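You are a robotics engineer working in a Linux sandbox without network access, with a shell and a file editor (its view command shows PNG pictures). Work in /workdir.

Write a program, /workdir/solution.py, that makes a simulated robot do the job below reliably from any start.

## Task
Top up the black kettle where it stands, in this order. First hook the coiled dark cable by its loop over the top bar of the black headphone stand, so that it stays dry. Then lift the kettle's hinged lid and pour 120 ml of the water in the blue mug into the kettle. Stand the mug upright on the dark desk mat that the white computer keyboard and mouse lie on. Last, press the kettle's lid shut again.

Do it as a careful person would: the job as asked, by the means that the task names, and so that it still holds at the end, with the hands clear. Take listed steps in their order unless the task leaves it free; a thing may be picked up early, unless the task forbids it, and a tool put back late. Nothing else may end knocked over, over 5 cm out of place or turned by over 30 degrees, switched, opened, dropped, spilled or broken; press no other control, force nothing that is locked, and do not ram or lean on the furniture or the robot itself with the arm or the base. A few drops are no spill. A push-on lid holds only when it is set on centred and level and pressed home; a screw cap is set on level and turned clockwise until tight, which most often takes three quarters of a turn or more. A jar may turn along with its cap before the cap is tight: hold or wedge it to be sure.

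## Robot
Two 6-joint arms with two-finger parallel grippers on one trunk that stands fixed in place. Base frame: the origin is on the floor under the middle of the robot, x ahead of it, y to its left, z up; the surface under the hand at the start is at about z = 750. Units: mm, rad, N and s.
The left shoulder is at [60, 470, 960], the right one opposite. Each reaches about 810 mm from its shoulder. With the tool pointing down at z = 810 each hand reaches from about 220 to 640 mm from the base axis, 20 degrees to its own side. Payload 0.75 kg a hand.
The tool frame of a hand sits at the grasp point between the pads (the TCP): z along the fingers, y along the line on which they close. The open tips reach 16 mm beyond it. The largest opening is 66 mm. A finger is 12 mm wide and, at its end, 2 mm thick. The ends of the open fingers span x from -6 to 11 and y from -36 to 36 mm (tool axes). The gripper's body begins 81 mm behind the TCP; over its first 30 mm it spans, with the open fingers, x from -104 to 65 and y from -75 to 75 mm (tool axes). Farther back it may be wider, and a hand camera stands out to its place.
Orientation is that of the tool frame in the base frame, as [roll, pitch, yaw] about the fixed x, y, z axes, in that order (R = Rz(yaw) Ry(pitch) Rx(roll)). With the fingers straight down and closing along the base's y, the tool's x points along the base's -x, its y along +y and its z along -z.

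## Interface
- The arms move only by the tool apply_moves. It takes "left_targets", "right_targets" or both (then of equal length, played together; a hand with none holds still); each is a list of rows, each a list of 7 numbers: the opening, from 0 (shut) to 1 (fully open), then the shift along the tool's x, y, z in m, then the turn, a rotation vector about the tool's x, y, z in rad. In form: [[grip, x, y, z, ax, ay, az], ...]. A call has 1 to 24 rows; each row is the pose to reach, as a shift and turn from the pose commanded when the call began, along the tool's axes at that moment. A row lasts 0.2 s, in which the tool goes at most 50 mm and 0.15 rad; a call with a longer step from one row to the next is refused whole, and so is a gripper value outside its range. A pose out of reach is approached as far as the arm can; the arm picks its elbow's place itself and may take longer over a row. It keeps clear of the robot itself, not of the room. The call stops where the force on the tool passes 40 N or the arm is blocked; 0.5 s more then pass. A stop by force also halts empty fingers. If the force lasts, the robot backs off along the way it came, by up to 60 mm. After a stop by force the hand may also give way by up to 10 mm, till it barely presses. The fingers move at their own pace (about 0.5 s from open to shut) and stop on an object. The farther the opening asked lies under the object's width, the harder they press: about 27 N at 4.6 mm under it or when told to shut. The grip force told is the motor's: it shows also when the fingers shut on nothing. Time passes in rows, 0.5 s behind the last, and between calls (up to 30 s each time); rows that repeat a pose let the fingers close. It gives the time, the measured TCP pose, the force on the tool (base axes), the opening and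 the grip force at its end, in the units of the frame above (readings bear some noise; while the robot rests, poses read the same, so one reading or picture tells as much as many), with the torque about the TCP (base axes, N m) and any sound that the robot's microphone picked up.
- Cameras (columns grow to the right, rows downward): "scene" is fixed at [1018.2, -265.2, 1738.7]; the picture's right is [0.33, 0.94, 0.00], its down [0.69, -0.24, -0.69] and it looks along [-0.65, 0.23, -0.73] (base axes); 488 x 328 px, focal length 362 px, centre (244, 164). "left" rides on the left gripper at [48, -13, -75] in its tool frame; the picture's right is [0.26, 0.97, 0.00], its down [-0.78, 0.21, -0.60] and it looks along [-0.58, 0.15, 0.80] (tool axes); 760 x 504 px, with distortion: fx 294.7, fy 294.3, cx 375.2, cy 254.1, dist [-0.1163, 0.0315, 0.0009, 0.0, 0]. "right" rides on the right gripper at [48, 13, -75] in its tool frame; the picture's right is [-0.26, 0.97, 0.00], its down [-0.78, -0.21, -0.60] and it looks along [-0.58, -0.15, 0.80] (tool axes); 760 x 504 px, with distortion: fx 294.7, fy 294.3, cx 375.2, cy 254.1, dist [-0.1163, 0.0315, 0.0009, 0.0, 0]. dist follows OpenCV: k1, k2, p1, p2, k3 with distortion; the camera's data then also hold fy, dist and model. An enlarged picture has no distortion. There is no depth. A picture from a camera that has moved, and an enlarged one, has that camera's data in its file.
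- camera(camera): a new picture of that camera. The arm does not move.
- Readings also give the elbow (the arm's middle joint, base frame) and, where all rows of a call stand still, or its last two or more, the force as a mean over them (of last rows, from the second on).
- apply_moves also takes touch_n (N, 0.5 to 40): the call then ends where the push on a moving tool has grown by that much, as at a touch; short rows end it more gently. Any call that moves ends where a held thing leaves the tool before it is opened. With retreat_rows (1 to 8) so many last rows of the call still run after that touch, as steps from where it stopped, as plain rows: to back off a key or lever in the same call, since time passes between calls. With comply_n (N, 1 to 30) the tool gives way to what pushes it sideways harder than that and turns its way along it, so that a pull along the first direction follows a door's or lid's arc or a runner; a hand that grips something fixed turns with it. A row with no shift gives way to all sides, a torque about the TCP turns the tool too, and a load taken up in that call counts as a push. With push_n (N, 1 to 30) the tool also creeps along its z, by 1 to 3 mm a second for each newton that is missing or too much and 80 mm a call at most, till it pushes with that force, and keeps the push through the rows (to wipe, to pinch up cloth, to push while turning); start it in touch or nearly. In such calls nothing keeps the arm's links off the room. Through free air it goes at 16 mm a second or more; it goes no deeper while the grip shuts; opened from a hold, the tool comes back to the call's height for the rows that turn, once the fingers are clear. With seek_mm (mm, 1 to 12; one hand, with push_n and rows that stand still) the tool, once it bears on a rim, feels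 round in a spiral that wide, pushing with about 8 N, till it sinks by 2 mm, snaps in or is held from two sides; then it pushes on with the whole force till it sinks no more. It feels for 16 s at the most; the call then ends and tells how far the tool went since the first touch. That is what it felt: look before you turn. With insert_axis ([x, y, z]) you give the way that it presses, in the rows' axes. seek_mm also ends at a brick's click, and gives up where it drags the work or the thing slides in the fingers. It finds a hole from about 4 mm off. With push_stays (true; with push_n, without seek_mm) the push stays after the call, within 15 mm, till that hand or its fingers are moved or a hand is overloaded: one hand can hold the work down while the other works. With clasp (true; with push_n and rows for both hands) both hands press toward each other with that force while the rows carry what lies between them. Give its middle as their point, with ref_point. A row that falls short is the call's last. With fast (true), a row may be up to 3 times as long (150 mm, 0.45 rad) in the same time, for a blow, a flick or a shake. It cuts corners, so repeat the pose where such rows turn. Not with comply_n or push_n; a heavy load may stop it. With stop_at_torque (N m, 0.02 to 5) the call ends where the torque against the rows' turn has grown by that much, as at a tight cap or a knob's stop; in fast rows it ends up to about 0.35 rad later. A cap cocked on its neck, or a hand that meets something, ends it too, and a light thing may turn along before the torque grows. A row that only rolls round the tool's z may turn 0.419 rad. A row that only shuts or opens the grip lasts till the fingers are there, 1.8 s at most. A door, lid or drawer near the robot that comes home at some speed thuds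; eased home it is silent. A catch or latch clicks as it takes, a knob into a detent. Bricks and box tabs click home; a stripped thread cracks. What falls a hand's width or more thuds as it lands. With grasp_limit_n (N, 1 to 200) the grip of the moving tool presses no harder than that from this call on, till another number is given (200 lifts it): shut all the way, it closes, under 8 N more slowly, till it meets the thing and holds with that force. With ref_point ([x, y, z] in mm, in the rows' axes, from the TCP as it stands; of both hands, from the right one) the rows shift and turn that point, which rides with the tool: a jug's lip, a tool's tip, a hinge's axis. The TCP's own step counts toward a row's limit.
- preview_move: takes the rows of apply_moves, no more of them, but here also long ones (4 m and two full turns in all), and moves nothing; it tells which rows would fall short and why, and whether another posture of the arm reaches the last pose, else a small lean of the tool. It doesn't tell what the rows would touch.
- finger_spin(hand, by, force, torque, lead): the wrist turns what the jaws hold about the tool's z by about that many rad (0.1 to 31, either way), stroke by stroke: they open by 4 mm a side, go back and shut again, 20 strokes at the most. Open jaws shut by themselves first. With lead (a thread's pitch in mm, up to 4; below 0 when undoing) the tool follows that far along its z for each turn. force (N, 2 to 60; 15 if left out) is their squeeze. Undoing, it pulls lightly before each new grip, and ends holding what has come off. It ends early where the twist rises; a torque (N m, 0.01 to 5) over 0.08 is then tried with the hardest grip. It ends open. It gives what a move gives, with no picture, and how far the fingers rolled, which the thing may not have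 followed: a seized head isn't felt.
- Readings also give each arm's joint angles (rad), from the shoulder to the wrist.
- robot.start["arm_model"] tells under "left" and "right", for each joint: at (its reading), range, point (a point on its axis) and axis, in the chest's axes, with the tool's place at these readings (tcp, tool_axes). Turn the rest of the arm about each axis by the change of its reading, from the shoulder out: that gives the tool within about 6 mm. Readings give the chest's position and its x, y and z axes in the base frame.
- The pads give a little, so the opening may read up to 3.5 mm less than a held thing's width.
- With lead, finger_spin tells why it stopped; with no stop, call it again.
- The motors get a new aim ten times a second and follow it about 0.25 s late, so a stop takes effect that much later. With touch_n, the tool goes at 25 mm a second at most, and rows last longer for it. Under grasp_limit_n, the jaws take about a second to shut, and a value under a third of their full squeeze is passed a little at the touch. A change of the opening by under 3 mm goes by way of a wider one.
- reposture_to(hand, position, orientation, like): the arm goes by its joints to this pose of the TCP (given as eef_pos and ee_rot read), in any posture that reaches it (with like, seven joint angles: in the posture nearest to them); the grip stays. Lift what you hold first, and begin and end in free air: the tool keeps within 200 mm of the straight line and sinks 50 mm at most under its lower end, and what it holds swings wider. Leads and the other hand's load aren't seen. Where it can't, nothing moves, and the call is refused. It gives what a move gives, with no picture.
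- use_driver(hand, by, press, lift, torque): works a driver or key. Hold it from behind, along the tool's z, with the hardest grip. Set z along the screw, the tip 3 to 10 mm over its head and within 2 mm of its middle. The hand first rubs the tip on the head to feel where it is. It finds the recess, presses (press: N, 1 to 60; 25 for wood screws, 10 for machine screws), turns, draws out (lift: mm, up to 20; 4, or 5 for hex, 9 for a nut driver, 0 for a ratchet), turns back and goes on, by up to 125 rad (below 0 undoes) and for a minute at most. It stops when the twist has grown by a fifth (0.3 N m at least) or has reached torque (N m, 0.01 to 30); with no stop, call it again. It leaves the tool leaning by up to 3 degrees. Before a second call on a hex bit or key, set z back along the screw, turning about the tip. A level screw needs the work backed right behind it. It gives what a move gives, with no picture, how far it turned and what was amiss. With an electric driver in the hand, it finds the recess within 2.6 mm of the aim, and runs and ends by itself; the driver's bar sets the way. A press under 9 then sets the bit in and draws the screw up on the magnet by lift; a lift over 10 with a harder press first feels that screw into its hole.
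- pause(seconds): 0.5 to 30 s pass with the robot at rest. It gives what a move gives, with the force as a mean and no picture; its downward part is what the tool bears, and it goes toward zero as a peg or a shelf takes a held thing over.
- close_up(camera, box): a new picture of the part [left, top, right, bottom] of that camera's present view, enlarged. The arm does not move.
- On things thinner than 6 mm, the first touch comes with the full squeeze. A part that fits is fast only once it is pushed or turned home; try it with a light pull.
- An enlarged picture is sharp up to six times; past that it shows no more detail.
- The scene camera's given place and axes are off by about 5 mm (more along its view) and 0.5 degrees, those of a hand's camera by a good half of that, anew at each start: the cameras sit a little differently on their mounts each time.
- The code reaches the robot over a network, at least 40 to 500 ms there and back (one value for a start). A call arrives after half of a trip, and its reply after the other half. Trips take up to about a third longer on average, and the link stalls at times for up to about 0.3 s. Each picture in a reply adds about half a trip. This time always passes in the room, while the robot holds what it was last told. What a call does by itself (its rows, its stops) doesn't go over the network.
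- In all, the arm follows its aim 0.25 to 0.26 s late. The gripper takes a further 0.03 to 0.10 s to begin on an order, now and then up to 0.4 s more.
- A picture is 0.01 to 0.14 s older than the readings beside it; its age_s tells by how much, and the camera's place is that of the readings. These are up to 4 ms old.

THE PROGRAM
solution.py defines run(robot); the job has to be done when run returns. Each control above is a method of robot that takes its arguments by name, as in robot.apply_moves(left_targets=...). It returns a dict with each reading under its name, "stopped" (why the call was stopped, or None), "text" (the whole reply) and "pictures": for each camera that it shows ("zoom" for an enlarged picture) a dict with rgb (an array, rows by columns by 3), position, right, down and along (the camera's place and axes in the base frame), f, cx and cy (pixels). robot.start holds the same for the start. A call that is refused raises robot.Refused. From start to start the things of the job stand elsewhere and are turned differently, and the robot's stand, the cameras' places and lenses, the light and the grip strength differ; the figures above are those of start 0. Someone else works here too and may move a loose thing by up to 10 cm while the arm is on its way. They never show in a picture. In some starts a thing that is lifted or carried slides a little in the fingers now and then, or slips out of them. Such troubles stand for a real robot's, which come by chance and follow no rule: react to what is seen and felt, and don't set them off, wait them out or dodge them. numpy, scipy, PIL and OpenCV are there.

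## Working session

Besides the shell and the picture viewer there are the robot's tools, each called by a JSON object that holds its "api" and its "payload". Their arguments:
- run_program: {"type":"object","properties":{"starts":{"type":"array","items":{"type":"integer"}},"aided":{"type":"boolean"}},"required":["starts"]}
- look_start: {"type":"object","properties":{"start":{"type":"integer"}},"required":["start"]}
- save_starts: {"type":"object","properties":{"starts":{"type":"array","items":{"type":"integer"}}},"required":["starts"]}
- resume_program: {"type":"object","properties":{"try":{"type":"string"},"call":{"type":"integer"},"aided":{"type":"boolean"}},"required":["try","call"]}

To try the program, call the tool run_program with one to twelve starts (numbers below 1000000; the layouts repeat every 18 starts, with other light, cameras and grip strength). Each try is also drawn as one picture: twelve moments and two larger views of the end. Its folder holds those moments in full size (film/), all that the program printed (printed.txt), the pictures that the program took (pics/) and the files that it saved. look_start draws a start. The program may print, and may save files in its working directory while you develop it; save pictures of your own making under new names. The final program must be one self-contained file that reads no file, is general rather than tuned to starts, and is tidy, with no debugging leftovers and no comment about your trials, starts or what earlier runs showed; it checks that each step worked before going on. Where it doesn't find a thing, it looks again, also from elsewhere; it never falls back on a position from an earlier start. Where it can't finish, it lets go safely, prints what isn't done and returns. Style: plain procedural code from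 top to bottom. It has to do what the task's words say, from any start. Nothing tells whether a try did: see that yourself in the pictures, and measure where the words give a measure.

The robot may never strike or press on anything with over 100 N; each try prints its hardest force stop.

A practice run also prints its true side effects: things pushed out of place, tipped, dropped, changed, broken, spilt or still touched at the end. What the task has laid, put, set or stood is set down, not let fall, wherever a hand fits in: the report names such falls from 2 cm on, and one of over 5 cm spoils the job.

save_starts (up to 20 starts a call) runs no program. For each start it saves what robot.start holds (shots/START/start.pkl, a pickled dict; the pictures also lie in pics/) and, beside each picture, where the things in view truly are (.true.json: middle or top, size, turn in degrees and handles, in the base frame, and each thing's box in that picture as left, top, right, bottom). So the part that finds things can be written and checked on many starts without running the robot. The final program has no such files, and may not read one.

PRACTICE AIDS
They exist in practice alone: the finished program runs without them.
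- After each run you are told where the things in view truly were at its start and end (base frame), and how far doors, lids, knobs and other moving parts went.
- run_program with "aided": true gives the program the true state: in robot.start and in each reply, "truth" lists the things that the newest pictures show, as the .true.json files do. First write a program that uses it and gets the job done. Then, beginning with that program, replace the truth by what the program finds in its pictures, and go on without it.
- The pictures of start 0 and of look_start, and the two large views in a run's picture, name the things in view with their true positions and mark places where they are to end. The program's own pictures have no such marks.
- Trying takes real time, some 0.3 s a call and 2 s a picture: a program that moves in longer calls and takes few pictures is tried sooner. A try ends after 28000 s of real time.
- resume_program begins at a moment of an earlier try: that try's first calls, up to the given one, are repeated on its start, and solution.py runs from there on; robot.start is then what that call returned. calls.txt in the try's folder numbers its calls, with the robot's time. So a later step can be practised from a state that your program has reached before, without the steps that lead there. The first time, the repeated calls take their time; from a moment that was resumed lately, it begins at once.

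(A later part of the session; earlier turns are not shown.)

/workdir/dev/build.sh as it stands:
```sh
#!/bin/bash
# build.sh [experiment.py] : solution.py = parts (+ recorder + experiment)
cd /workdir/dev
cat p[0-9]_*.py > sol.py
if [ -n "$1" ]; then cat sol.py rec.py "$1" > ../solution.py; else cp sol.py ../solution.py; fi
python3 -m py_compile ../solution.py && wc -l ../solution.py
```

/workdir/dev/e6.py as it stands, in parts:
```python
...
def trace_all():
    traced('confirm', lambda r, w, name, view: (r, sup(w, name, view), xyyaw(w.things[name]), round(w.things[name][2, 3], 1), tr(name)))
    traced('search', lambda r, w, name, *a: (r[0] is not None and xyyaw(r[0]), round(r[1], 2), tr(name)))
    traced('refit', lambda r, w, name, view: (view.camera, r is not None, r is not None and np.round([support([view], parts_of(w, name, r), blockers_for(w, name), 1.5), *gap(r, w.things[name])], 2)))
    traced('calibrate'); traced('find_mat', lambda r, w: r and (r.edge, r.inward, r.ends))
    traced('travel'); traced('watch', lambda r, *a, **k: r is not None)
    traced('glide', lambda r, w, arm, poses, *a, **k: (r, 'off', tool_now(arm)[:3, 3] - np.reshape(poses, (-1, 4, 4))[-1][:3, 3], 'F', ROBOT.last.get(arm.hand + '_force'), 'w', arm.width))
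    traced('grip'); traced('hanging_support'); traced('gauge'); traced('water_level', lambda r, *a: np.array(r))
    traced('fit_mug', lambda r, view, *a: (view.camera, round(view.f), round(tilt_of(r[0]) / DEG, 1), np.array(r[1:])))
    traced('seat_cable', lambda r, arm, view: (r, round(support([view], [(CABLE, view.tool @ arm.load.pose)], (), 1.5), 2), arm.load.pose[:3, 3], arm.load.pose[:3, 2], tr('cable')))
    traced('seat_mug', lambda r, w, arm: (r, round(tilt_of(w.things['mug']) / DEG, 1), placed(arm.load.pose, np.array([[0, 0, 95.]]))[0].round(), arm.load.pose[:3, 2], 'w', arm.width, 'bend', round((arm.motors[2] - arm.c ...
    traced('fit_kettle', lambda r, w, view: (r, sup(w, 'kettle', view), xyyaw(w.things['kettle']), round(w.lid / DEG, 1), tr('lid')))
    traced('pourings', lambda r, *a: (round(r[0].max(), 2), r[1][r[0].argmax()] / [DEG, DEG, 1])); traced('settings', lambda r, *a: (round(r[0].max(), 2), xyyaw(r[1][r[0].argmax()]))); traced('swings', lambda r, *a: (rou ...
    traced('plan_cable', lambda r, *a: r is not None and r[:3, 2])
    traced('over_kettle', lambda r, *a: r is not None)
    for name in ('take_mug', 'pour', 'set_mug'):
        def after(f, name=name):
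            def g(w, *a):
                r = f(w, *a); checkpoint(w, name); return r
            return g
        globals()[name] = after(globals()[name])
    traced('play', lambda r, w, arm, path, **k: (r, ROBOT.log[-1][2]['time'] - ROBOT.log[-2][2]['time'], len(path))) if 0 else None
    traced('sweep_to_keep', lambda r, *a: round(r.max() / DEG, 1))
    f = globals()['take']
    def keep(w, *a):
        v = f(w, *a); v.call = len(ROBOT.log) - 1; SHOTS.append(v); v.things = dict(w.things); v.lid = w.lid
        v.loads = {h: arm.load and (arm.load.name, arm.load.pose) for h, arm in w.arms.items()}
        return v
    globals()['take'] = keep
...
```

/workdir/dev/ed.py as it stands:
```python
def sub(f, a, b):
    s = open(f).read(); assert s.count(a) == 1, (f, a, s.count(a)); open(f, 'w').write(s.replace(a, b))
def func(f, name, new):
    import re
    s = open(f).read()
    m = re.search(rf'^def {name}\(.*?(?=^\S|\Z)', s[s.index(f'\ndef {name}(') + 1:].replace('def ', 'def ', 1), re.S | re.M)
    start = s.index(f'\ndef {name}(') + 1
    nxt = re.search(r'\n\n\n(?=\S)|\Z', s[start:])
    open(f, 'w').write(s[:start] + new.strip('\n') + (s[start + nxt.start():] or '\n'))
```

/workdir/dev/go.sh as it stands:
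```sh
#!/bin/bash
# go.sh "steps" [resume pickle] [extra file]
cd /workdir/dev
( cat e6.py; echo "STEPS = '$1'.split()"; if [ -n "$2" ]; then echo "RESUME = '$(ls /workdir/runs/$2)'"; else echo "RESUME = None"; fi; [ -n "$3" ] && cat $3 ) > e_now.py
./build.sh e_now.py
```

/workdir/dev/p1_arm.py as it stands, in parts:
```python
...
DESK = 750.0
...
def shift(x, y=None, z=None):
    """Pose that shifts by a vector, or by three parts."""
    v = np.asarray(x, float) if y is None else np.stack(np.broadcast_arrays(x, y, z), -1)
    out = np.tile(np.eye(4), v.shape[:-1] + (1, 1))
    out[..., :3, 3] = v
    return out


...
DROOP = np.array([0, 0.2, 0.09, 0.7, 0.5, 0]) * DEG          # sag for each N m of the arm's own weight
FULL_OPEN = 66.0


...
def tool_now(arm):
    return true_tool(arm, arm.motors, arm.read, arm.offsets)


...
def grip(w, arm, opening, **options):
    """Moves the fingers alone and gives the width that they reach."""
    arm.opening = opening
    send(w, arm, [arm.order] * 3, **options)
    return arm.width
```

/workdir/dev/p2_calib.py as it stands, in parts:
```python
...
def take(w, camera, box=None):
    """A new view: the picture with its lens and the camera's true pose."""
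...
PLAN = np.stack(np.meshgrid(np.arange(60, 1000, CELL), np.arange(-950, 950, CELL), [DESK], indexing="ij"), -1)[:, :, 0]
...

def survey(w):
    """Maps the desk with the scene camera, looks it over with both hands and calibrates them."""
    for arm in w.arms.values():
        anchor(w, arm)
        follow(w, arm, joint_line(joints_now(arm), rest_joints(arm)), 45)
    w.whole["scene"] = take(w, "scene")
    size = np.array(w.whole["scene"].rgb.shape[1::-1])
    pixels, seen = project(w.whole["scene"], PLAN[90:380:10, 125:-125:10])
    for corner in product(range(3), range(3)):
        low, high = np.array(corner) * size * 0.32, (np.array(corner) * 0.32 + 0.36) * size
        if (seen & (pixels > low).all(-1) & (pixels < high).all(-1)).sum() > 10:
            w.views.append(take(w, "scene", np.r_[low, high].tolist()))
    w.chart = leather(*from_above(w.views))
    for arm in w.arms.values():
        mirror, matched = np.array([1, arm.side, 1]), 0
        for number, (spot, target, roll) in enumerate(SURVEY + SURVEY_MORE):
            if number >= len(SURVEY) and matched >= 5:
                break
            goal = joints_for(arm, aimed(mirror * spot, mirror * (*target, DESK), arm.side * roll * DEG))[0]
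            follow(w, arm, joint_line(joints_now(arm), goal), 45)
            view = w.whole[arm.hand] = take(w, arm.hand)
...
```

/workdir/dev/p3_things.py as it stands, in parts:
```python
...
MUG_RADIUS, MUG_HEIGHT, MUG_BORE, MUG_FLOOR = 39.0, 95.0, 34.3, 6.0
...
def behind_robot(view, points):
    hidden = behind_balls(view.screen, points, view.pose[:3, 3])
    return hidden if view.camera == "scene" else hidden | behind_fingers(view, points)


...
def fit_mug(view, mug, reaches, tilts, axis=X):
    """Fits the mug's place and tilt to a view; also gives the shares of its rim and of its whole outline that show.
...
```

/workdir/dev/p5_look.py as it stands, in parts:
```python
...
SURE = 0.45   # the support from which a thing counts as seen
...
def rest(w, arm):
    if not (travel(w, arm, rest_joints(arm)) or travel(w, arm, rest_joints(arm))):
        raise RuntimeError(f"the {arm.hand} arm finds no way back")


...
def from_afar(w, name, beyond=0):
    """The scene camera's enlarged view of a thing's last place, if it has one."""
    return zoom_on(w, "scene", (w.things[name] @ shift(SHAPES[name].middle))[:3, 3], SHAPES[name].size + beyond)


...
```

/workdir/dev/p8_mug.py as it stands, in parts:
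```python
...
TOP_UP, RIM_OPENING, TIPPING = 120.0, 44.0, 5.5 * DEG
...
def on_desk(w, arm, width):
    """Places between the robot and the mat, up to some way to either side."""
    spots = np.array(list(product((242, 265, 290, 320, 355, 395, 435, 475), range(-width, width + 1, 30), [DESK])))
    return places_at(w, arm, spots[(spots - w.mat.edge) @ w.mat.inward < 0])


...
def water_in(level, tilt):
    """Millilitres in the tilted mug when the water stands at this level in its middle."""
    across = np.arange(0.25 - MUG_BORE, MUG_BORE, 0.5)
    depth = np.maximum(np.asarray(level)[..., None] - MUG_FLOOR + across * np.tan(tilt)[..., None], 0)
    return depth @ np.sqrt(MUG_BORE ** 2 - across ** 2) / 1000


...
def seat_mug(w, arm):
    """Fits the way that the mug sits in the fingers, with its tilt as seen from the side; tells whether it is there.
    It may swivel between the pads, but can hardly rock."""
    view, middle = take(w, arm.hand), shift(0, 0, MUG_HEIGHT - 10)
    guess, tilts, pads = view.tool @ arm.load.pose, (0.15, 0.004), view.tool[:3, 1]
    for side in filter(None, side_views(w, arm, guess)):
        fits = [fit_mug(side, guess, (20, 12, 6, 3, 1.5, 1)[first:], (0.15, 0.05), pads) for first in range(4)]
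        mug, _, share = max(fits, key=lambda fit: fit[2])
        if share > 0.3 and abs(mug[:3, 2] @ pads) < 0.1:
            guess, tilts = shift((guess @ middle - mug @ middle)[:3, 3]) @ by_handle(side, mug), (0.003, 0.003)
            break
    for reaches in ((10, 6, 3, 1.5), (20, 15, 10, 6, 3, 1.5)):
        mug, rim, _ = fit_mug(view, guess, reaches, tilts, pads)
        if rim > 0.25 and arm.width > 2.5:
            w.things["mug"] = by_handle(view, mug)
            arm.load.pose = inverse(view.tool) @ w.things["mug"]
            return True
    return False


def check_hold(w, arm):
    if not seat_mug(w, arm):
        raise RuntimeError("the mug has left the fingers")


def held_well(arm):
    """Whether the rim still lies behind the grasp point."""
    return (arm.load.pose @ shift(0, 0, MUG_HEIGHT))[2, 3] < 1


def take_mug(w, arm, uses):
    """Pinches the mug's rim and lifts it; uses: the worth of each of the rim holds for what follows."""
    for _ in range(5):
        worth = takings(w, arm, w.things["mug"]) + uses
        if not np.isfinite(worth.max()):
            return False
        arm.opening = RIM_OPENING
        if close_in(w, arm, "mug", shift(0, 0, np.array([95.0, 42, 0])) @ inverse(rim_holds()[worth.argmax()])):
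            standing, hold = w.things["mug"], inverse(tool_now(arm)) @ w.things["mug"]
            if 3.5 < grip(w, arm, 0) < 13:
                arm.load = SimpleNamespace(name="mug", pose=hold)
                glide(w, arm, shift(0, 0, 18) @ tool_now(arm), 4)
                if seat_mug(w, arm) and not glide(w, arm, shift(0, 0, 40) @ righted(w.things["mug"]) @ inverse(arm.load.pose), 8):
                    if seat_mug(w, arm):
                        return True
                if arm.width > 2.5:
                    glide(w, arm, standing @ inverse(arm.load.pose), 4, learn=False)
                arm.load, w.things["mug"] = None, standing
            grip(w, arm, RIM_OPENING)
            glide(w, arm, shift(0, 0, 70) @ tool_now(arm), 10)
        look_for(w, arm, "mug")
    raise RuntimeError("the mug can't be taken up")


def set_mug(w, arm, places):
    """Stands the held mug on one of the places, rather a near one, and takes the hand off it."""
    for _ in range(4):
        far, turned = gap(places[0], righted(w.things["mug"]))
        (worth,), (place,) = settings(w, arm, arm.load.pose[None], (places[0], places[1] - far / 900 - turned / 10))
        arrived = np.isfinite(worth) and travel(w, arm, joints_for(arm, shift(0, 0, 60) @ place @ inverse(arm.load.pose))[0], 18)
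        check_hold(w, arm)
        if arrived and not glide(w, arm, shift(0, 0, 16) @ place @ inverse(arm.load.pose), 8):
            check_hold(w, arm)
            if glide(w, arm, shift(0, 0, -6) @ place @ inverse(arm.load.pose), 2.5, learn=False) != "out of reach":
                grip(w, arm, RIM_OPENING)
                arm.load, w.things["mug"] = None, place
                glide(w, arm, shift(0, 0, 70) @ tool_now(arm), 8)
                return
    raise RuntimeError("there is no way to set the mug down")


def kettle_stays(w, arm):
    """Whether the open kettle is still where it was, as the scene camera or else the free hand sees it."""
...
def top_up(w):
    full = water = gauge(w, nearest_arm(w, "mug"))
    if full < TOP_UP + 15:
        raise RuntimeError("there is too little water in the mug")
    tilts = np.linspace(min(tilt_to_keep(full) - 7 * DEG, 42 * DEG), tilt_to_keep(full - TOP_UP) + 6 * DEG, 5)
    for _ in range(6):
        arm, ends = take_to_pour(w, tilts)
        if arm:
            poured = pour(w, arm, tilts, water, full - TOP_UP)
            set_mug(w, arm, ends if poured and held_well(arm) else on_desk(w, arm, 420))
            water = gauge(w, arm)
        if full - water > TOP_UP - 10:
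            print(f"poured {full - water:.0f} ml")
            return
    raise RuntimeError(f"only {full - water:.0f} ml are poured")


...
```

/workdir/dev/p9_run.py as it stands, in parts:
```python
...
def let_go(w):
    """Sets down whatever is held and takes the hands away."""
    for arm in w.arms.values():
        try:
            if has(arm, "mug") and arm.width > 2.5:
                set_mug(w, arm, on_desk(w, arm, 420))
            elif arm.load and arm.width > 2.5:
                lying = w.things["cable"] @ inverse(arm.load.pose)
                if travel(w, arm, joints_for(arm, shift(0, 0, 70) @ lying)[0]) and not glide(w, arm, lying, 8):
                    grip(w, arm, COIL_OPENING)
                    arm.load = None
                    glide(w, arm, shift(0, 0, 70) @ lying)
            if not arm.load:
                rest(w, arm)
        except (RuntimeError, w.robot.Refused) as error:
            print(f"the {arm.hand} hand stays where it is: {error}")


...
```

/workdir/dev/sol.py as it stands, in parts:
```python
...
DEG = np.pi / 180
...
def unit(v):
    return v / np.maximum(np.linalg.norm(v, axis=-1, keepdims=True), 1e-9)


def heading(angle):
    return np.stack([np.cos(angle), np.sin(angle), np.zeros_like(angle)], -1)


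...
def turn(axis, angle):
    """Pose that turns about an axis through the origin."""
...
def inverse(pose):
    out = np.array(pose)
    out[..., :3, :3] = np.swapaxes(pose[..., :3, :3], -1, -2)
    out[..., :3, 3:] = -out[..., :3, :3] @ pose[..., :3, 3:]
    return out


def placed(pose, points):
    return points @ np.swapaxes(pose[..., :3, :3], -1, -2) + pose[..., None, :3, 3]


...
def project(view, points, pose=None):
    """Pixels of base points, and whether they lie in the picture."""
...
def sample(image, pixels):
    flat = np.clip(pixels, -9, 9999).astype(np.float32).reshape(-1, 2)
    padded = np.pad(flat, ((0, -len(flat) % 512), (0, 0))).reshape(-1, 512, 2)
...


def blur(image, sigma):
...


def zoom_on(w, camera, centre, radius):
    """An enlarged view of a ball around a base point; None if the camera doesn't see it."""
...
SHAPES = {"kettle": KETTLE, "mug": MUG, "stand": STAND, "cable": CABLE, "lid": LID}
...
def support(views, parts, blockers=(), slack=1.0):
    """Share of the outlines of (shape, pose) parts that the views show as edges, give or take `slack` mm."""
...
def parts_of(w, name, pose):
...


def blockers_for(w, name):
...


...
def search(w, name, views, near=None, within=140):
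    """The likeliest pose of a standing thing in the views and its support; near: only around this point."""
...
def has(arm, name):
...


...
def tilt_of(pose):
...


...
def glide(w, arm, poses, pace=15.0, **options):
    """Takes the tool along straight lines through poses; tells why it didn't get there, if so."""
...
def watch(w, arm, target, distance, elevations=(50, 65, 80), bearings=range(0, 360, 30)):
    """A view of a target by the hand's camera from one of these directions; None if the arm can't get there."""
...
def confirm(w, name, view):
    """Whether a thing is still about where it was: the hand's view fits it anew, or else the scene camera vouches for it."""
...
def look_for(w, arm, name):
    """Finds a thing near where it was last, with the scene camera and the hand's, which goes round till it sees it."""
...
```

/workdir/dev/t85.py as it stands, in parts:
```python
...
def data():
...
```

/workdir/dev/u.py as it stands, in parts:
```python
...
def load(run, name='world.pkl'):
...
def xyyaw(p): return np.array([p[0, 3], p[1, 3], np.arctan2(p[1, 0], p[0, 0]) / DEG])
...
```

```bash
cd /workdir/dev; mkdir -p old3; cp p[0-9]_*.py old3/; cat > /tmp/edit1.py <<'EOF'
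import sys; sys.path.insert(0, '/workdir/dev')
from ed import *
func('p3_things.py', 'water_level', '''
def water_level(view, mug):
    """Height of the line below which the water takes red from the mug's inside wall; None unless one line stands out."""
    heights = np.arange(12, 80, 0.25)
    wall = MUG_BORE * heading(np.arange(0, 360, 2) * DEG) + heights[:, None, None] * Z
    eye = placed(inverse(mug), view.pose[None, :3, 3])[0]
    mouth = wall + (MUG_HEIGHT - wall[..., 2:]) / (eye[2] - wall[..., 2:]) * (eye - wall)
    facing = (unit(wall - eye) * unit(wall * [1, 1, 0])).sum(-1)
    points = placed(mug, wall.reshape(-1, 3))
    pixels, seen = project(view, points)
    shown = (seen & ~behind_robot(view, points)).reshape(facing.shape)
    shown &= (np.hypot(mouth[..., 0], mouth[..., 1]) < MUG_BORE - 2) & (facing > 0.3)
    tint = (sample(np.log(blur(view.rgb, 0.8) + 5), pixels) @ [-1, 1, 0]).reshape(facing.shape)
    both, levels = shown[:-6] & shown[6:], heights[3:-3]
    change = (np.clip(tint[:-6] - tint[6:], -0.06, 0.06) * both).sum(1) / (both.sum(1) + 10)
    level = levels[change.argmax()]
    return level if change.max() > max(0.02, 1.4 * change[np.abs(levels - level) > 4].max()) else None
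''')
func('p8_mug.py', 'gauge', '''
def gauge(w, arm):
    """Looks into the standing mug from a slant, finds its place and gives the millilitres in it."""
    for bearings in (range(0, 360, 30), range(15, 360, 30), (60, 90, 120), (240, 270, 300), (150, 180, 210)):
        view = watch(w, arm, w.things["mug"][:3, 3] + MUG_HEIGHT * Z, 80, (52, 58), bearings)
        if view and not confirm(w, "mug", view):
            look_for(w, arm, "mug")
        elif view:
            view = zoom_on(w, arm.hand, w.things["mug"][:3, 3] + 55 * Z, 70)
            mug, rim, _ = fit_mug(view, w.things["mug"], (8, 4, 2, 1), (0.03, 0.03))
            level = water_level(view, mug)
            if level and rim > 0.3 and tilt_of(mug) < 6 * DEG:
                return water_in(level, 0.0)
    raise RuntimeError("the water in the mug can't be seen")
''')
EOF
python3 /tmp/edit1.py; ./build.sh; cat > t88.py <<'EOF'
from t85 import *
E = []
for run, true, v, mug, rim, share in data():
    eye = placed(inverse(mug), v.pose[None, :3, 3])[0]; el = np.degrees(np.arctan2(eye[2] - 95, np.hypot(*eye[:2])))
    l = water_level(v, mug); v.cache = {}
    E.append((el, np.nan if l is None else water_in(l, 0.0) - true, rim, tilt_of(mug) / DEG, true, np.linalg.norm(eye - 95 * Z)))
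E = np.array(E)
for lo, hi in ((30, 45), (45, 50), (50, 54), (54, 58), (58, 62), (62, 70), (70, 90)):
    k = (E[:, 0] >= lo) & (E[:, 0] < hi)
    if k.any(): print(lo, hi, k.sum(), 'none', np.isnan(E[k, 1]).sum(), 'err %.1f±%.1f max %.1f' % (np.nanmean(E[k, 1]), np.nanstd(E[k, 1]), np.nanmax(np.abs(E[k, 1]))), 'rim min %.2f' % E[k, 2].min(), 'tilt max %.1f' % E[k, 3].max(), 'dist', E[k, 5].mean().round())
EOF
python3 t88.py; ls -t e*.py | head; cat u.py
```

```text
1941 ../solution.py
45 50 8 none 0 err 0.3±0.6 max 1.7 rim min 0.93 tilt max 0.5 dist 161.0
50 54 50 none 0 err 0.7±1.0 max 3.4 rim min 0.91 tilt max 1.2 dist 163.0
54 58 13 none 0 err 0.6±1.3 max 3.0 rim min 0.93 tilt max 0.5 dist 161.0
58 62 9 none 0 err 0.6±1.2 max 3.0 rim min 0.89 tilt max 0.6 dist 163.0
62 70 7 none 1 err -0.8±4.0 max 7.6 rim min 0.80 tilt max 41.9 dist 187.0
70 90 12 none 3 err 3.3±14.6 max 27.3 rim min 0.95 tilt max 1.8 dist 169.0
e_now.py
e6.py
ed.py
e5.py
e4.py
e3.py
e2.py
e1.py
import pickle, sys, os, glob, time, json
from sol import *
from mont import mont
np.set_printoptions(suppress=True, linewidth=200, precision=3)
def load(run, name='world.pkl'):
    return SimpleNamespace(**pickle.load(open(sorted(glob.glob(f'/workdir/runs/{run}*'))[0] + '/' + name, 'rb')))
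def show(ims, cols=2, gamma=0.6, scale=1.0, name='m', labels=None):
    cv2.imwrite(f'/workdir/pics/{name}.png', mont([np.clip(i, 0, 255).astype(np.uint8)[..., ::-1] if i.ndim == 3 else np.clip(i, 0, 255).astype(np.uint8) for i in ims], cols, gamma, scale, labels))
def dots(view, pts, colour=(0, 255, 0), im=None, r=0):
    im = view.rgb.copy() if im is None else im
    px, seen = project(view, np.reshape(pts, (-1, 3)))
    for u, v in px[seen]:
        if r: cv2.circle(im, (int(round(u)), int(round(v))), r, colour, -1)
        else: im[int(round(v)), int(round(u))] = colour
    return im
def plane(view, origin, a, b, ra, rb, res=0.4, tick=20, gamma=0.55):
    """picture on the plane origin + s*a + t*b; s to the right, t up"""
    s = np.arange(ra[0], ra[1], res); t = np.arange(rb[1], rb[0], -res)
    P = origin + s[None, :, None] * a + t[:, None, None] * b
    px, seen = project(view, P)
    im = (255 * (sample(view.rgb, px) / 255.) ** gamma * seen[..., None]).astype(np.uint8)
    ov = im.copy()
    for v in range(int(np.ceil(ra[0] / tick)) * tick, int(ra[1]), tick):
        x = int(round((v - ra[0]) / res)); cv2.line(ov, (x, 0), (x, len(t)), (0, 255, 255), 1); cv2.putText(im, str(v), (x + 1, len(t) - 3), 0, 0.35, (255, 255, 0), 1)
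    for v in range(int(np.ceil(rb[0] / tick)) * tick, int(rb[1]), tick):
        y = int(round((rb[1] - v) / res)); cv2.line(ov, (0, y), (len(s), y), (0, 255, 255), 1); cv2.putText(im, str(v), (1, y - 2), 0, 0.35, (255, 255, 0), 1)
    return cv2.addWeighted(im, 0.8, ov, 0.2, 0)
def true_poses(tr):
    out = {}
    def at(p, yaw): return shift(p[0], p[1], DESK) @ turn(Z, yaw * DEG)
    if 'kettle' in tr:
        out['kettle'] = at(tr['kettle']['centre'], tr['kettle']['yaw']) @ shift(-31.5, 0, 0)
    if 'mug' in tr:
        out['mug'] = at(tr['mug']['centre'], tr['mug']['yaw'])
    if 'coiled cable' in tr:
        out['cable'] = at(tr['coiled cable']['centre'], tr['coiled cable']['yaw'])
    if 'headphone stand top' in tr:
        out['stand'] = at(tr['headphone stand top']['top'], tr['headphone stand top']['yaw'] - 90)
    return out
def draw(view, parts, blockers=(), gamma=0.6, colour=(0, 255, 0)):
    im = (255 * (view.rgb / 255.) ** gamma).astype(np.uint8)
    for shape, pose in parts:
        for u, v in visible_outline(view, shape, pose, blockers)[1]: cv2.circle(im, (int(round(u)), int(round(v))), 1, colour, -1)
    return im
def xyyaw(p): return np.array([p[0, 3], p[1, 3], np.arctan2(p[1, 0], p[0, 0]) / DEG])
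OFF = {'kettle': 0, 'mug': -19, 'stand': -10.5, 'cable': -22}
def truth_of(tr): return {k: p @ shift(OFF[k], 0, 0) for k, p in true_poses(tr).items()}
def at_shot(run, ckpt, call):
    """world as it was at one of the program's pictures"""
    w = load(run, ckpt + '.pkl')
    S = pickle.load(open(sorted(glob.glob(f'/workdir/runs/{run}*'))[0] + '/shots.pkl', 'rb'))
    L = pickle.load(open(sorted(glob.glob(f'/workdir/runs/{run}*'))[0] + '/log.pkl', 'rb'))
    v = next(v for v in S if v.call == call)
    w.things, w.lid = dict(v.things), v.lid
    for h, arm in w.arms.items():
        arm.load = v.loads[h] and SimpleNamespace(name=v.loads[h][0], pose=v.loads[h][1])
        if arm.load: arm.opening = 0
    for e in L[:call + 1]: note(w, e[2])
    return w, v
def run_dir(run): return (glob.glob(f'/workdir/runs/{run}') or sorted(glob.glob(f'/workdir/runs/{run}*')))[0]
def each_shot(run):
    """(w, view, next view's things, log) at each of a run's pictures"""
    d = run_dir(run)
    ck = [c for c in ('fail', 'shut_lid', 'open_lid', 'hang_cable', 'find_things') if os.path.exists(f'{d}/{c}.pkl')][0]
    w = SimpleNamespace(**pickle.load(open(f'{d}/{ck}.pkl', 'rb')))
    S = pickle.load(open(d + '/shots.pkl', 'rb')); L = pickle.load(open(d + '/log.pkl', 'rb'))
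    at = 0
    for k, v in enumerate(S):
        for e in L[at:v.call + 1]: note(w, e[2])
        at = v.call
        w.things, w.lid = dict(v.things), v.lid
        for h, arm in w.arms.items():
            arm.load = v.loads[h] and SimpleNamespace(name=v.loads[h][0], pose=v.loads[h][1])
        v.screen = np.vstack([in_the_way(arm, v.camera) for arm in w.arms.values()])
        yield w, v, S[min(k + 1, len(S) - 1)], L
```

```bash
cd /workdir/dev; cat > /tmp/edit2.py <<'EOF'
import sys; sys.path.insert(0, '/workdir/dev')
from ed import *
sub('p2_calib.py', '''def survey(w):
''', '''def scan_desk(w):
    """The scene camera's enlarged views of the part of the desk that the arms reach."""
    size, views = np.array(w.whole["scene"].rgb.shape[1::-1]), []
    pixels, seen = project(w.whole["scene"], PLAN[90:380:10, 125:-125:10])
    for corner in 0.32 * np.array(list(product(range(3), range(3)))):
        low, high = corner * size, (corner + 0.36) * size
        if (seen & (pixels > low).all(-1) & (pixels < high).all(-1)).sum() > 10:
            views.append(take(w, "scene", np.r_[low, high].tolist()))
    return views


def survey(w):
''')
sub('p2_calib.py', '''    size = np.array(w.whole["scene"].rgb.shape[1::-1])
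    pixels, seen = project(w.whole["scene"], PLAN[90:380:10, 125:-125:10])
    for corner in product(range(3), range(3)):
        low, high = np.array(corner) * size * 0.32, (np.array(corner) * 0.32 + 0.36) * size
        if (seen & (pixels > low).all(-1) & (pixels < high).all(-1)).sum() > 10:
            w.views.append(take(w, "scene", np.r_[low, high].tolist()))
''', '''    w.views = scan_desk(w)
''')
func('p5_look.py', 'look_for', '''
def look_near(w, arm, name):
    """Whether the scene camera or the hand's, which goes round till it sees it, finds a thing near where it was last."""
    near, found = w.things[name][:3, 3], False
    for number, side in enumerate((0, 0, 90, 270, 180, 45, 315)):
        aim = w.things[name][:3, 3] + SHAPES[name].middle[2] * Z + (not found) * 50 * heading(side * DEG)
        bearings = np.arange(0, 360, 30) if number < 3 else side + np.arange(120, 241, 30)
        view = watch(w, arm, aim, 170 + SHAPES[name].size, bearings=bearings) if number else take(w, arm.hand)
        pose, share = search(w, name, [seen for seen in (view, from_afar(w, name, 90)) if seen], near)
        if share > SURE:
            w.things[name], found = pose, True
            if view and support([view], parts_of(w, name, pose), blockers_for(w, name), 1.5) > SURE:
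                break
    return found


def look_for(w, arm, name):
    """Finds a thing anew, near where it was last or else anywhere on the desk."""
    if look_near(w, arm, name):
        return
    rest(w, arm)
    pose, _ = search(w, name, scan_desk(w))
    if pose is not None:
        w.things[name] = pose
    if pose is None or not look_near(w, arm, name):
        raise RuntimeError(f"the {name} can't be found")
''')
sub('p8_mug.py', '''    guess, tilts, pads = view.tool @ arm.load.pose, (0.15, 0.004), view.tool[:3, 1]
''', '''    guess = w.things["mug"] = view.tool @ arm.load.pose
    if arm.width < EMPTY:
        return False
    tilts, pads = (0.15, 0.004), view.tool[:3, 1]
''')
sub('p8_mug.py', "        if rim > 0.25 and arm.width > 2.5:\n", "        if rim > 0.25:\n")
sub('p8_mug.py', "tells whether it is there.\n    It may", "tells whether it could.\n    It may")
func('p8_mug.py', 'check_hold', '''
def release_mug(w, arm, standing):
    """Opens the fingers and lifts them off the mug, which stands at about this pose."""
    grip(w, arm, RIM_OPENING)
    arm.load, w.things["mug"] = None, standing
    glide(w, arm, shift(0, 0, 70) @ tool_now(arm), 8)


def check_hold(w, arm):
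    """Like seat_mug; if the fingers are empty, it also looks for where the mug has landed."""
    seated = seat_mug(w, arm)
    if arm.width < EMPTY:
        release_mug(w, arm, shift(*w.things["mug"][:2, 3], DESK))
        look_for(w, arm, "mug")
    return seated and arm.load is not None
''')
sub('p8_mug.py', '''                if arm.width > 2.5:
                    glide(w, arm, standing @ inverse(arm.load.pose), 4, learn=False)
                arm.load, w.things["mug"] = None, standing
            grip(w, arm, RIM_OPENING)
            glide(w, arm, shift(0, 0, 70) @ tool_now(arm), 10)
''', '''                if arm.width > EMPTY:
                    glide(w, arm, standing @ inverse(arm.load.pose), 4, learn=False)
            release_mug(w, arm, standing)
''')
sub('p8_mug.py', '''        if arrived and not glide(w, arm, shift(0, 0, 16) @ place @ inverse(arm.load.pose), 8):
            check_hold(w, arm)
            if glide(w, arm, shift(0, 0, -6) @ place @ inverse(arm.load.pose), 2.5, learn=False) != "out of reach":
                grip(w, arm, RIM_OPENING)
                arm.load, w.things["mug"] = None, place
                glide(w, arm, shift(0, 0, 70) @ tool_now(arm), 8)
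                return
''', '''        if arm.load and arrived:
            arrived = not glide(w, arm, shift(0, 0, 16) @ place @ inverse(arm.load.pose), 8)
            check_hold(w, arm)
        if arm.load and arrived:
            if glide(w, arm, shift(0, 0, -6) @ place @ inverse(arm.load.pose), 2.5, learn=False) != "out of reach":
                release_mug(w, arm, place)
        if not arm.load:
            return
''')
sub('p8_mug.py', '''        check_hold(w, arm)
        if kettle_stays(w, arm) and''', '''        if not check_hold(w, arm):
            return None
        if kettle_stays(w, arm) and''')
sub('p8_mug.py', '''            set_mug(w, arm, ends if poured and held_well(arm) else on_desk(w, arm, 420))
            water = gauge(w, arm)
        if full - water > TOP_UP - 10:''', '''            if arm.load:
                set_mug(w, arm, ends if poured and held_well(arm) else on_desk(w, arm, 420))
            water = gauge(w, arm)
        if full - water > TOP_UP - 8:''')
sub('p1_arm.py', "FULL_OPEN = 66.0\n", "FULL_OPEN, EMPTY = 66.0, 2.5                                 # the fingers' widest opening, and less than any hold\n")
sub('p9_run.py', 'has(arm, "mug") and arm.width > 2.5', 'has(arm, "mug") and arm.width > EMPTY')
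sub('p9_run.py', 'elif arm.load and arm.width > 2.5', 'elif arm.load and arm.width > EMPTY')
EOF
python3 /tmp/edit2.py; ./build.sh; grep -n "width" p[5-9]*.py; ./pr.sh 026_start18 | grep -v -E "fit_mug|refit|travel|watch" | tail -12; grep -l "moved\|STOP" /workdir/runs/02[0-9]*/trace.txt | wc -l
```

```text
1973 ../solution.py
p6_cable.py:74:    if 3 < arm.width < 18:
p6_cable.py:83:    if arm.width < 3:
p6_cable.py:106:        if glide(w, arm, way, 8) or gap(tool_now(arm), way[-1])[0] > 10 or arm.width < 3:
p6_cable.py:151:            elif arm.width > 3:
p8_mug.py:68:def on_desk(w, arm, width):
p8_mug.py:70:    spots = np.array(list(product((242, 265, 290, 320, 355, 395, 435, 475), range(-width, width + 1, 30), [DESK])))
p8_mug.py:173:    if arm.width < EMPTY:
p8_mug.py:201:    if arm.width < EMPTY:
p8_mug.py:227:                if arm.width > EMPTY:
p9_run.py:7:            if has(arm, "mug") and arm.width > EMPTY:
p9_run.py:9:            elif arm.load and arm.width > EMPTY:
 File "solution.py" line 1853 in pour
 choice = over_kettle(w arm tilts choice)
 File "solution.py" line 2006 in g
 t0 = time.process_time(); r = f(*a **k)
 ~^^^^^^^^^
 File "solution.py" line 1842 in over_kettle
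 check_hold(w arm)
 ~~~~~~~~~~^^^^^^^^
 File "solution.py" line 1762 in check_hold
 raise RuntimeError("the mug has left the fingers")
RuntimeError: the mug has left the fingers
CHECKPOINT fail call 128
5
```

```bash
cd /workdir/dev; cat > moved.py <<'EOF'

RANDOM = np.random.default_rng()
SIZES = {'kettle': 95, 'mug': 55, 'stand': 70, 'cable': 45}
def displace(w, name):
    true = w.things[name]
    for _ in range(300):
        pose = shift(RANDOM.uniform(50, 100) * heading(RANDOM.uniform(0, 2 * np.pi))) @ true @ turn(Z, RANDOM.uniform(-0.4, 0.4))
        if (280 < pose[0, 3] < 470 and abs(pose[1, 3]) < 460 and (name != 'kettle' or abs(pose[1, 3]) < 120)
                and all(np.hypot(*(pose - p)[:2, 3]) > SIZES[name] + SIZES[n] + 15 for n, p in w.things.items() if n != name and p[2, 3] < 760)):
            print('DISPLACE', name, xyyaw(true), '->', xyyaw(pose)); w.things[name] = pose
            return
def once(func, name, when=lambda *a: True):
    f, state = globals()[func], [RANDOM.random() < 0.7]
    def g(w, *a, **k):
        if state[0] and when(w, *a):
            state[0] = False; displace(w, name)
        return f(w, *a, **k)
    globals()[func] = g
once('thread_cable', 'stand')
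once('swing_lid', 'kettle', lambda w, last: last > 0.5)
once('gauge', 'mug')
once('take_mug', 'mug')
once('over_kettle', 'kettle')
once('swing_lid', 'kettle', lambda w, last: last < 0.5)
EOF
sed -i "s/traced('water_level', lambda r, \*a: np.array(r))/traced('water_level')/" e6.py
./go.sh "survey find_things hang_cable open_lid top_up mug_to_mat shut_lid" "" moved.py
```

```text
2103 ../solution.py
```

{"api": "run_program", "payload": {"starts": [1,2,3,4,6,8], "aided": true}}

```text
start 1: the program ran to its end; ended at 527 s after 199 calls; force stops 0; side effects: none; picture: runs/031_start1/film.png
truly, at the start (base frame, mm): coiled cable middle [267.0, -280.0, 757.0], turned -126.0 degrees; headphone stand top [432.0, -458.0, 1020.0], turned -176.0 degrees; kettle lid middle [421.0, -93.0, 949.0], turned to -0.0 degrees (shut 0.0, open 82.0); mug middle [399.0, 215.0, 797.0], turned 38.0 degrees; kettle middle [420.0, -121.0, 848.0], turned -90.0 degrees; desk mat middle [666.0, 255.0, 751.0], turned -91.0 degrees; kettle switch middle [323.0, -145.0, 772.0], turned to -0.0 degrees (shut 0.0, open 14.0)
truly, at the end (base frame, mm): coiled cable middle [438.0, -457.0, 977.0], turned 1.0 degrees; headphone stand top [434.0, -456.0, 1020.0], turned -178.0 degrees; kettle lid middle [420.0, -92.0, 949.0], turned to -0.0 degrees (shut 0.0, open 82.0); mug middle [590.0, 290.0, 800.0], turned 115.0 degrees; kettle middle [419.0, -120.0, 848.0], turned -91.0 degrees; desk mat middle [666.0, 255.0, 751.0], turned -91.0 degrees; kettle switch middle [322.0, -142.0, 772.0], turned to 0.0 degrees (shut 0.0, open 14.0)
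truly, parts that move: kettle lid turns from 0 (shut) to 82 (open) degrees: -0 at the start, -0 to 81.9 on the way, -0 at the end; kettle switch turns from 0 (shut) to 14 (open) degrees: -0 at the start, -0 to -0 on the way, 0 at the end; space key slides from 0 (shut) to 2 (open) mm: -0 at the start, -0 to -0 on the way, -0 at the end; right alt key slides from 0 (shut) to 2 (open) mm: -0 at the start, -0 to -0 on the way, -0 at the end; alt key slides from 0 (shut) to 2 (open) mm: -0 at the start, -0 to -0 on the way, -0 at the end; number pad comma key slides from 0 (shut) to 2 (open) mm: -0 at the start, -0 to -0 on the way, -0 at the end; number pad point key slides from 0 (shut) to 2 (open) mm: -0 at the start, -0 to -0 on the way, -0 at the end; mouse button slides from 0 (shut) to 1 (open) mm: -0 at the start, -0 to -0 on the way, -0 at the end
poured 121 ml

start 2: the program ran to its end; ended at 609 s after 266 calls; force stops 0; side effects: none; picture: runs/031_start2/film.png
truly, at the start (base frame, mm): coiled cable middle [328.0, -363.0, 757.0], turned 87.0 degrees; headphone stand top [476.0, -439.0, 1020.0], turned -171.0 degrees; kettle lid middle [367.0, -39.0, 949.0], turned to -0.0 degrees (shut 0.0, open 82.0); mug middle [364.0, 172.0, 797.0], turned 88.0 degrees; kettle middle [379.0, -64.0, 848.0], turned -64.0 degrees; desk mat middle [716.0, 255.0, 751.0], turned -91.0 degrees; kettle switch middle [303.0, -129.0, 772.0], turned to -0.0 degrees (shut 0.0, open 14.0)
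truly, at the end (base frame, mm): coiled cable middle [483.0, -430.0, 983.0], turned 1.0 degrees; headphone stand top [476.0, -439.0, 1020.0], turned -171.0 degrees; kettle lid middle [367.0, -39.0, 949.0], turned to -0.0 degrees (shut 0.0, open 82.0); mug middle [654.0, 331.0, 800.0], turned 3.0 degrees; kettle middle [379.0, -65.0, 848.0], turned -63.0 degrees; desk mat middle [716.0, 255.0, 751.0], turned -91.0 degrees; kettle switch middle [304.0, -130.0, 772.0], turned to 0.0 degrees (shut 0.0, open 14.0)
truly, parts that move: kettle lid turns from 0 (shut) to 82 (open) degrees: -0 at the start, -0 to 82 on the way, -0 at the end; kettle switch turns from 0 (shut) to 14 (open) degrees: -0 at the start, -0 to -0 on the way, 0 at the end; arrow right key slides from 0 (shut) to 2 (open) mm: -0 at the start, -0 to -0 on the way, -0 at the end; arrow down key slides from 0 (shut) to 2 (open) mm: -0 at the start, -0 to -0 on the way, -0 at the end; arrow left key slides from 0 (shut) to 2 (open) mm: -0 at the start, -0 to -0 on the way, -0 at the end; number pad zero key slides from 0 (shut) to 2 (open) mm: -0 at the start, -0 to -0 on the way, -0 at the end; right ctrl key slides from 0 (shut) to 2 (open) mm: -0 at the start, -0 to -0 on the way, -0 at the end; number pad point key slides from 0 (shut) to 2 (open) mm: -0 at the start, -0 to -0 on the way, -0 at the end
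poured 118 ml

start 3: the program ran to its end; ended at 268 s after 131 calls; force stops 0; side effects: none; picture: runs/031_start3/film.png
truly, at the start (base frame, mm): coiled cable middle [381.0, -229.0, 757.0], turned 4.0 degrees; headphone stand top [468.0, -373.0, 1020.0], turned -177.0 degrees; kettle lid middle [384.0, -22.0, 949.0], turned to -0.0 degrees (shut 0.0, open 82.0); mug middle [439.0, 202.0, 797.0], turned 62.0 degrees; kettle middle [412.0, -23.0, 848.0], turned -2.0 degrees; desk mat middle [716.0, 305.0, 751.0], turned -91.0 degrees; kettle switch middle [433.0, -120.0, 772.0], turned to -0.0 degrees (shut 0.0, open 14.0)
truly, at the end (base frame, mm): coiled cable middle [471.0, -366.0, 977.0], turned 13.0 degrees; headphone stand top [468.0, -373.0, 1020.0], turned -177.0 degrees; kettle lid middle [434.0, -24.0, 1006.0], turned to 82.0 degrees (shut 0.0, open 82.0); mug middle [439.0, 202.0, 797.0], turned 62.0 degrees; kettle middle [412.0, -24.0, 848.0], turned -2.0 degrees; desk mat middle [716.0, 305.0, 751.0], turned -91.0 degrees
truly, parts that move: kettle lid turns from 0 (shut) to 82 (open) degrees: -0 at the start, -0 to 82 on the way, 82 at the end; kettle switch turns from 0 (shut) to 14 (open) degrees: -0 at the start, -0 to -0 on the way, 0 at the end; number pad comma key slides from 0 (shut) to 2 (open) mm: -0 at the start, -0 to -0 on the way, -0 at the end; number pad point key slides from 0 (shut) to 2 (open) mm: -0 at the start, -0 to -0 on the way, -0 at the end; number pad ok key slides from 0 (shut) to 2 (open) mm: -0 at the start, -0 to -0 on the way, -0 at the end; mouse button slides from 0 (shut) to 1 (open) mm: -0 at the start, -0 to -0 on the way, -0 at the end; menu key slides from 0 (shut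) to 2 (open) mm: -0 at the start, -0 to -0 on the way, -0 at the end; right ctrl key slides from 0 (shut) to 2 (open) mm: -0 at the start, -0 to -0 on the way, -0 at the end
    raise RuntimeError(f"the {name} can't be found")
RuntimeError: the mug can't be found

start 4: the program ran to its end; ended at 432 s after 203 calls; force stops 0; side effects: none; picture: runs/031_start4/film.png
truly, at the start (base frame, mm): coiled cable middle [263.0, -118.0, 757.0], turned -168.0 degrees; headphone stand top [314.0, -391.0, 1020.0], turned -152.0 degrees; kettle lid middle [421.0, -44.0, 949.0], turned to -0.0 degrees (shut 0.0, open 82.0); mug middle [332.0, 288.0, 797.0], turned -88.0 degrees; kettle middle [420.0, -72.0, 848.0], turned -90.0 degrees; desk mat middle [666.0, 305.0, 751.0], turned -91.0 degrees; kettle switch middle [323.0, -96.0, 772.0], turned to -0.0 degrees (shut 0.0, open 14.0); headphone stand middle [318.0, -399.0, 890.0], turned -152.0 degrees
truly, at the end (base frame, mm): coiled cable middle [314.0, -392.0, 975.0], turned -136.0 degrees; headphone stand top [314.0, -391.0, 1020.0], turned -152.0 degrees; kettle lid middle [418.0, -45.0, 949.0], turned to -0.0 degrees (shut 0.0, open 82.0); mug middle [562.0, 270.0, 800.0], turned 147.0 degrees; kettle middle [417.0, -73.0, 848.0], turned -90.0 degrees; desk mat middle [666.0, 305.0, 751.0], turned -91.0 degrees; headphone stand middle [318.0, -398.0, 890.0], turned -152.0 degrees
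truly, parts that move: kettle lid turns from 0 (shut) to 82 (open) degrees: -0 at the start, -0 to 81.8 on the way, -0 at the end; kettle switch turns from 0 (shut) to 14 (open) degrees: -0 at the start, -0 to -0 on the way, 0 at the end; right alt key slides from 0 (shut) to 2 (open) mm: -0 at the start, -0 to -0 on the way, -0 at the end; menu key slides from 0 (shut) to 2 (open) mm: -0 at the start, -0 to -0 on the way, -0 at the end; space key slides from 0 (shut) to 2 (open) mm: -0 at the start, -0 to -0 on the way, -0 at the end; right ctrl key slides from 0 (shut) to 2 (open) mm: -0 at the start, -0 to -0 on the way, -0 at the end; number pad comma key slides from 0 (shut) to 2 (open) mm: -0 at the start, -0 to -0 on the way, -0 at the end; number pad point key slides from 0 (shut) to 2 (open) mm: -0 at the start, -0 to -0 on the way, -0 at the end
poured 121 ml

start 6: the program ran to its end; ended at 402 s after 203 calls; force stops 0; side effects: mug blue tipped; spilled 173 ml or g; mug blue was dropped, not set down; something was spilt; picture: runs/031_start6/film.png
truly, at the start (base frame, mm): coiled cable middle [291.0, -177.0, 757.0], turned -141.0 degrees; headphone stand top [423.0, -202.0, 1021.0], turned -90.0 degrees; kettle lid middle [372.0, 9.0, 949.0], turned to -0.0 degrees (shut 0.0, open 82.0); mug middle [343.0, 403.0, 797.0], turned 94.0 degrees; kettle middle [344.0, 4.0, 848.0], turned -169.0 degrees; desk mat middle [666.0, 405.0, 751.0], turned -91.0 degrees; kettle switch middle [302.0, 94.0, 772.0], turned to -0.0 degrees (shut 0.0, open 14.0); headphone stand middle [435.0, -201.0, 891.0], turned -90.0 degrees
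truly, at the end (base frame, mm): coiled cable middle [413.0, -207.0, 978.0], turned -89.0 degrees; headphone stand top [423.0, -202.0, 1021.0], turned -90.0 degrees; kettle lid middle [323.0, -2.0, 1006.0], turned to 81.9 degrees (shut 0.0, open 82.0); mug middle [402.0, 130.0, 796.0], turned -153.0 degrees; kettle middle [344.0, 2.0, 848.0], turned -169.0 degrees; desk mat middle [666.0, 405.0, 751.0], turned -91.0 degrees; kettle switch middle [302.0, 93.0, 772.0], turned to 0.0 degrees (shut 0.0, open 14.0); number pad zero key middle [708.0, 270.0, 759.0], slid to -0.0 (shut 0.0, open 2.0); computer mouse middle [737.0, 140.0, 767.0], turned -112.0 degrees; headphone stand middle [435.0, -201.0, 891.0], turned -90.0 degrees
truly, parts that move: kettle lid turns from 0 (shut) to 82 (open) degrees: -0 at the start, -0 to 82 on the way, 81.9 at the end; kettle switch turns from 0 (shut) to 14 (open) degrees: -0 at the start, -0 to -0 on the way, 0 at the end; arrow down key slides from 0 (shut) to 2 (open) mm: -0 at the start, -0 to -0 on the way, -0 at the end; right ctrl key slides from 0 (shut) to 2 (open) mm: -0 at the start, -0 to -0 on the way, -0 at the end; arrow right key slides from 0 (shut) to 2 (open) mm: -0 at the start, -0 to -0 on the way, -0 at the end; menu key slides from 0 (shut) to 2 (open) mm: -0 at the start, -0 to -0 on the way, -0 at the end; number pad zero key slides from 0 (shut) to 2 (open) mm: -0 at the start, -0 to -0 on the way, -0 at the end; right alt key slides from 0 (shut) to 2 (open) mm: -0 at the start, -0 to -0 on the way, -0 at the end
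    raise RuntimeError(f"the {name} can't be found")
RuntimeError: the mug can't be found

start 8: the program ran to its end; ended at 500 s after 230 calls; force stops 0; side effects: none; picture: runs/031_start8/film.png
truly, at the start (base frame, mm): coiled cable middle [295.0, -203.0, 757.0], turned 74.0 degrees; headphone stand top [373.0, -392.0, 1020.0], turned 34.0 degrees; kettle lid middle [471.0, -43.0, 949.0], turned to -0.0 degrees (shut 0.0, open 82.0); mug middle [426.0, 149.0, 797.0], turned -131.0 degrees; kettle middle [470.0, -71.0, 848.0], turned -90.0 degrees; desk mat middle [716.0, 305.0, 751.0], turned -91.0 degrees; headphone stand middle [368.0, -385.0, 890.0], turned 34.0 degrees; kettle switch middle [373.0, -95.0, 772.0], turned to -0.0 degrees (shut 0.0, open 14.0)
truly, at the end (base frame, mm): coiled cable middle [370.0, -395.0, 977.0], turned -128.0 degrees; headphone stand top [364.0, -385.0, 1020.0], turned 45.0 degrees; kettle lid middle [470.0, -43.0, 949.0], turned to -0.0 degrees (shut 0.0, open 82.0); mug middle [609.0, 254.0, 800.0], turned 159.0 degrees; kettle middle [469.0, -71.0, 848.0], turned -89.0 degrees; desk mat middle [716.0, 305.0, 751.0], turned -91.0 degrees; headphone stand middle [358.0, -379.0, 890.0], turned 45.0 degrees
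truly, parts that move: kettle lid turns from 0 (shut) to 82 (open) degrees: -0 at the start, -0 to 82 on the way, -0 at the end; kettle switch turns from 0 (shut) to 14 (open) degrees: -0 at the start, -0 to -0 on the way, 0 at the end; number pad comma key slides from 0 (shut) to 2 (open) mm: -0 at the start, -0 to -0 on the way, -0 at the end; mouse wheel turns from 0 (shut) to 360 (open) degrees: 0 at the start, 0 to 0 on the way, 0 at the end; number pad point key slides from 0 (shut) to 2 (open) mm: -0 at the start, -0 to -0 on the way, -0 at the end; mouse button slides from 0 (shut) to 1 (open) mm: -0 at the start, -0 to -0 on the way, -0 at the end; number pad ok key slides from 0 (shut) to 2 (open) mm: -0 at the start, -0 to -0 on the way, -0 at the end; number pad three key slides from 0 (shut) to 2 (open) mm: -0 at the start, -0 to -0 on the way, -0 at the end
poured 120 ml
```

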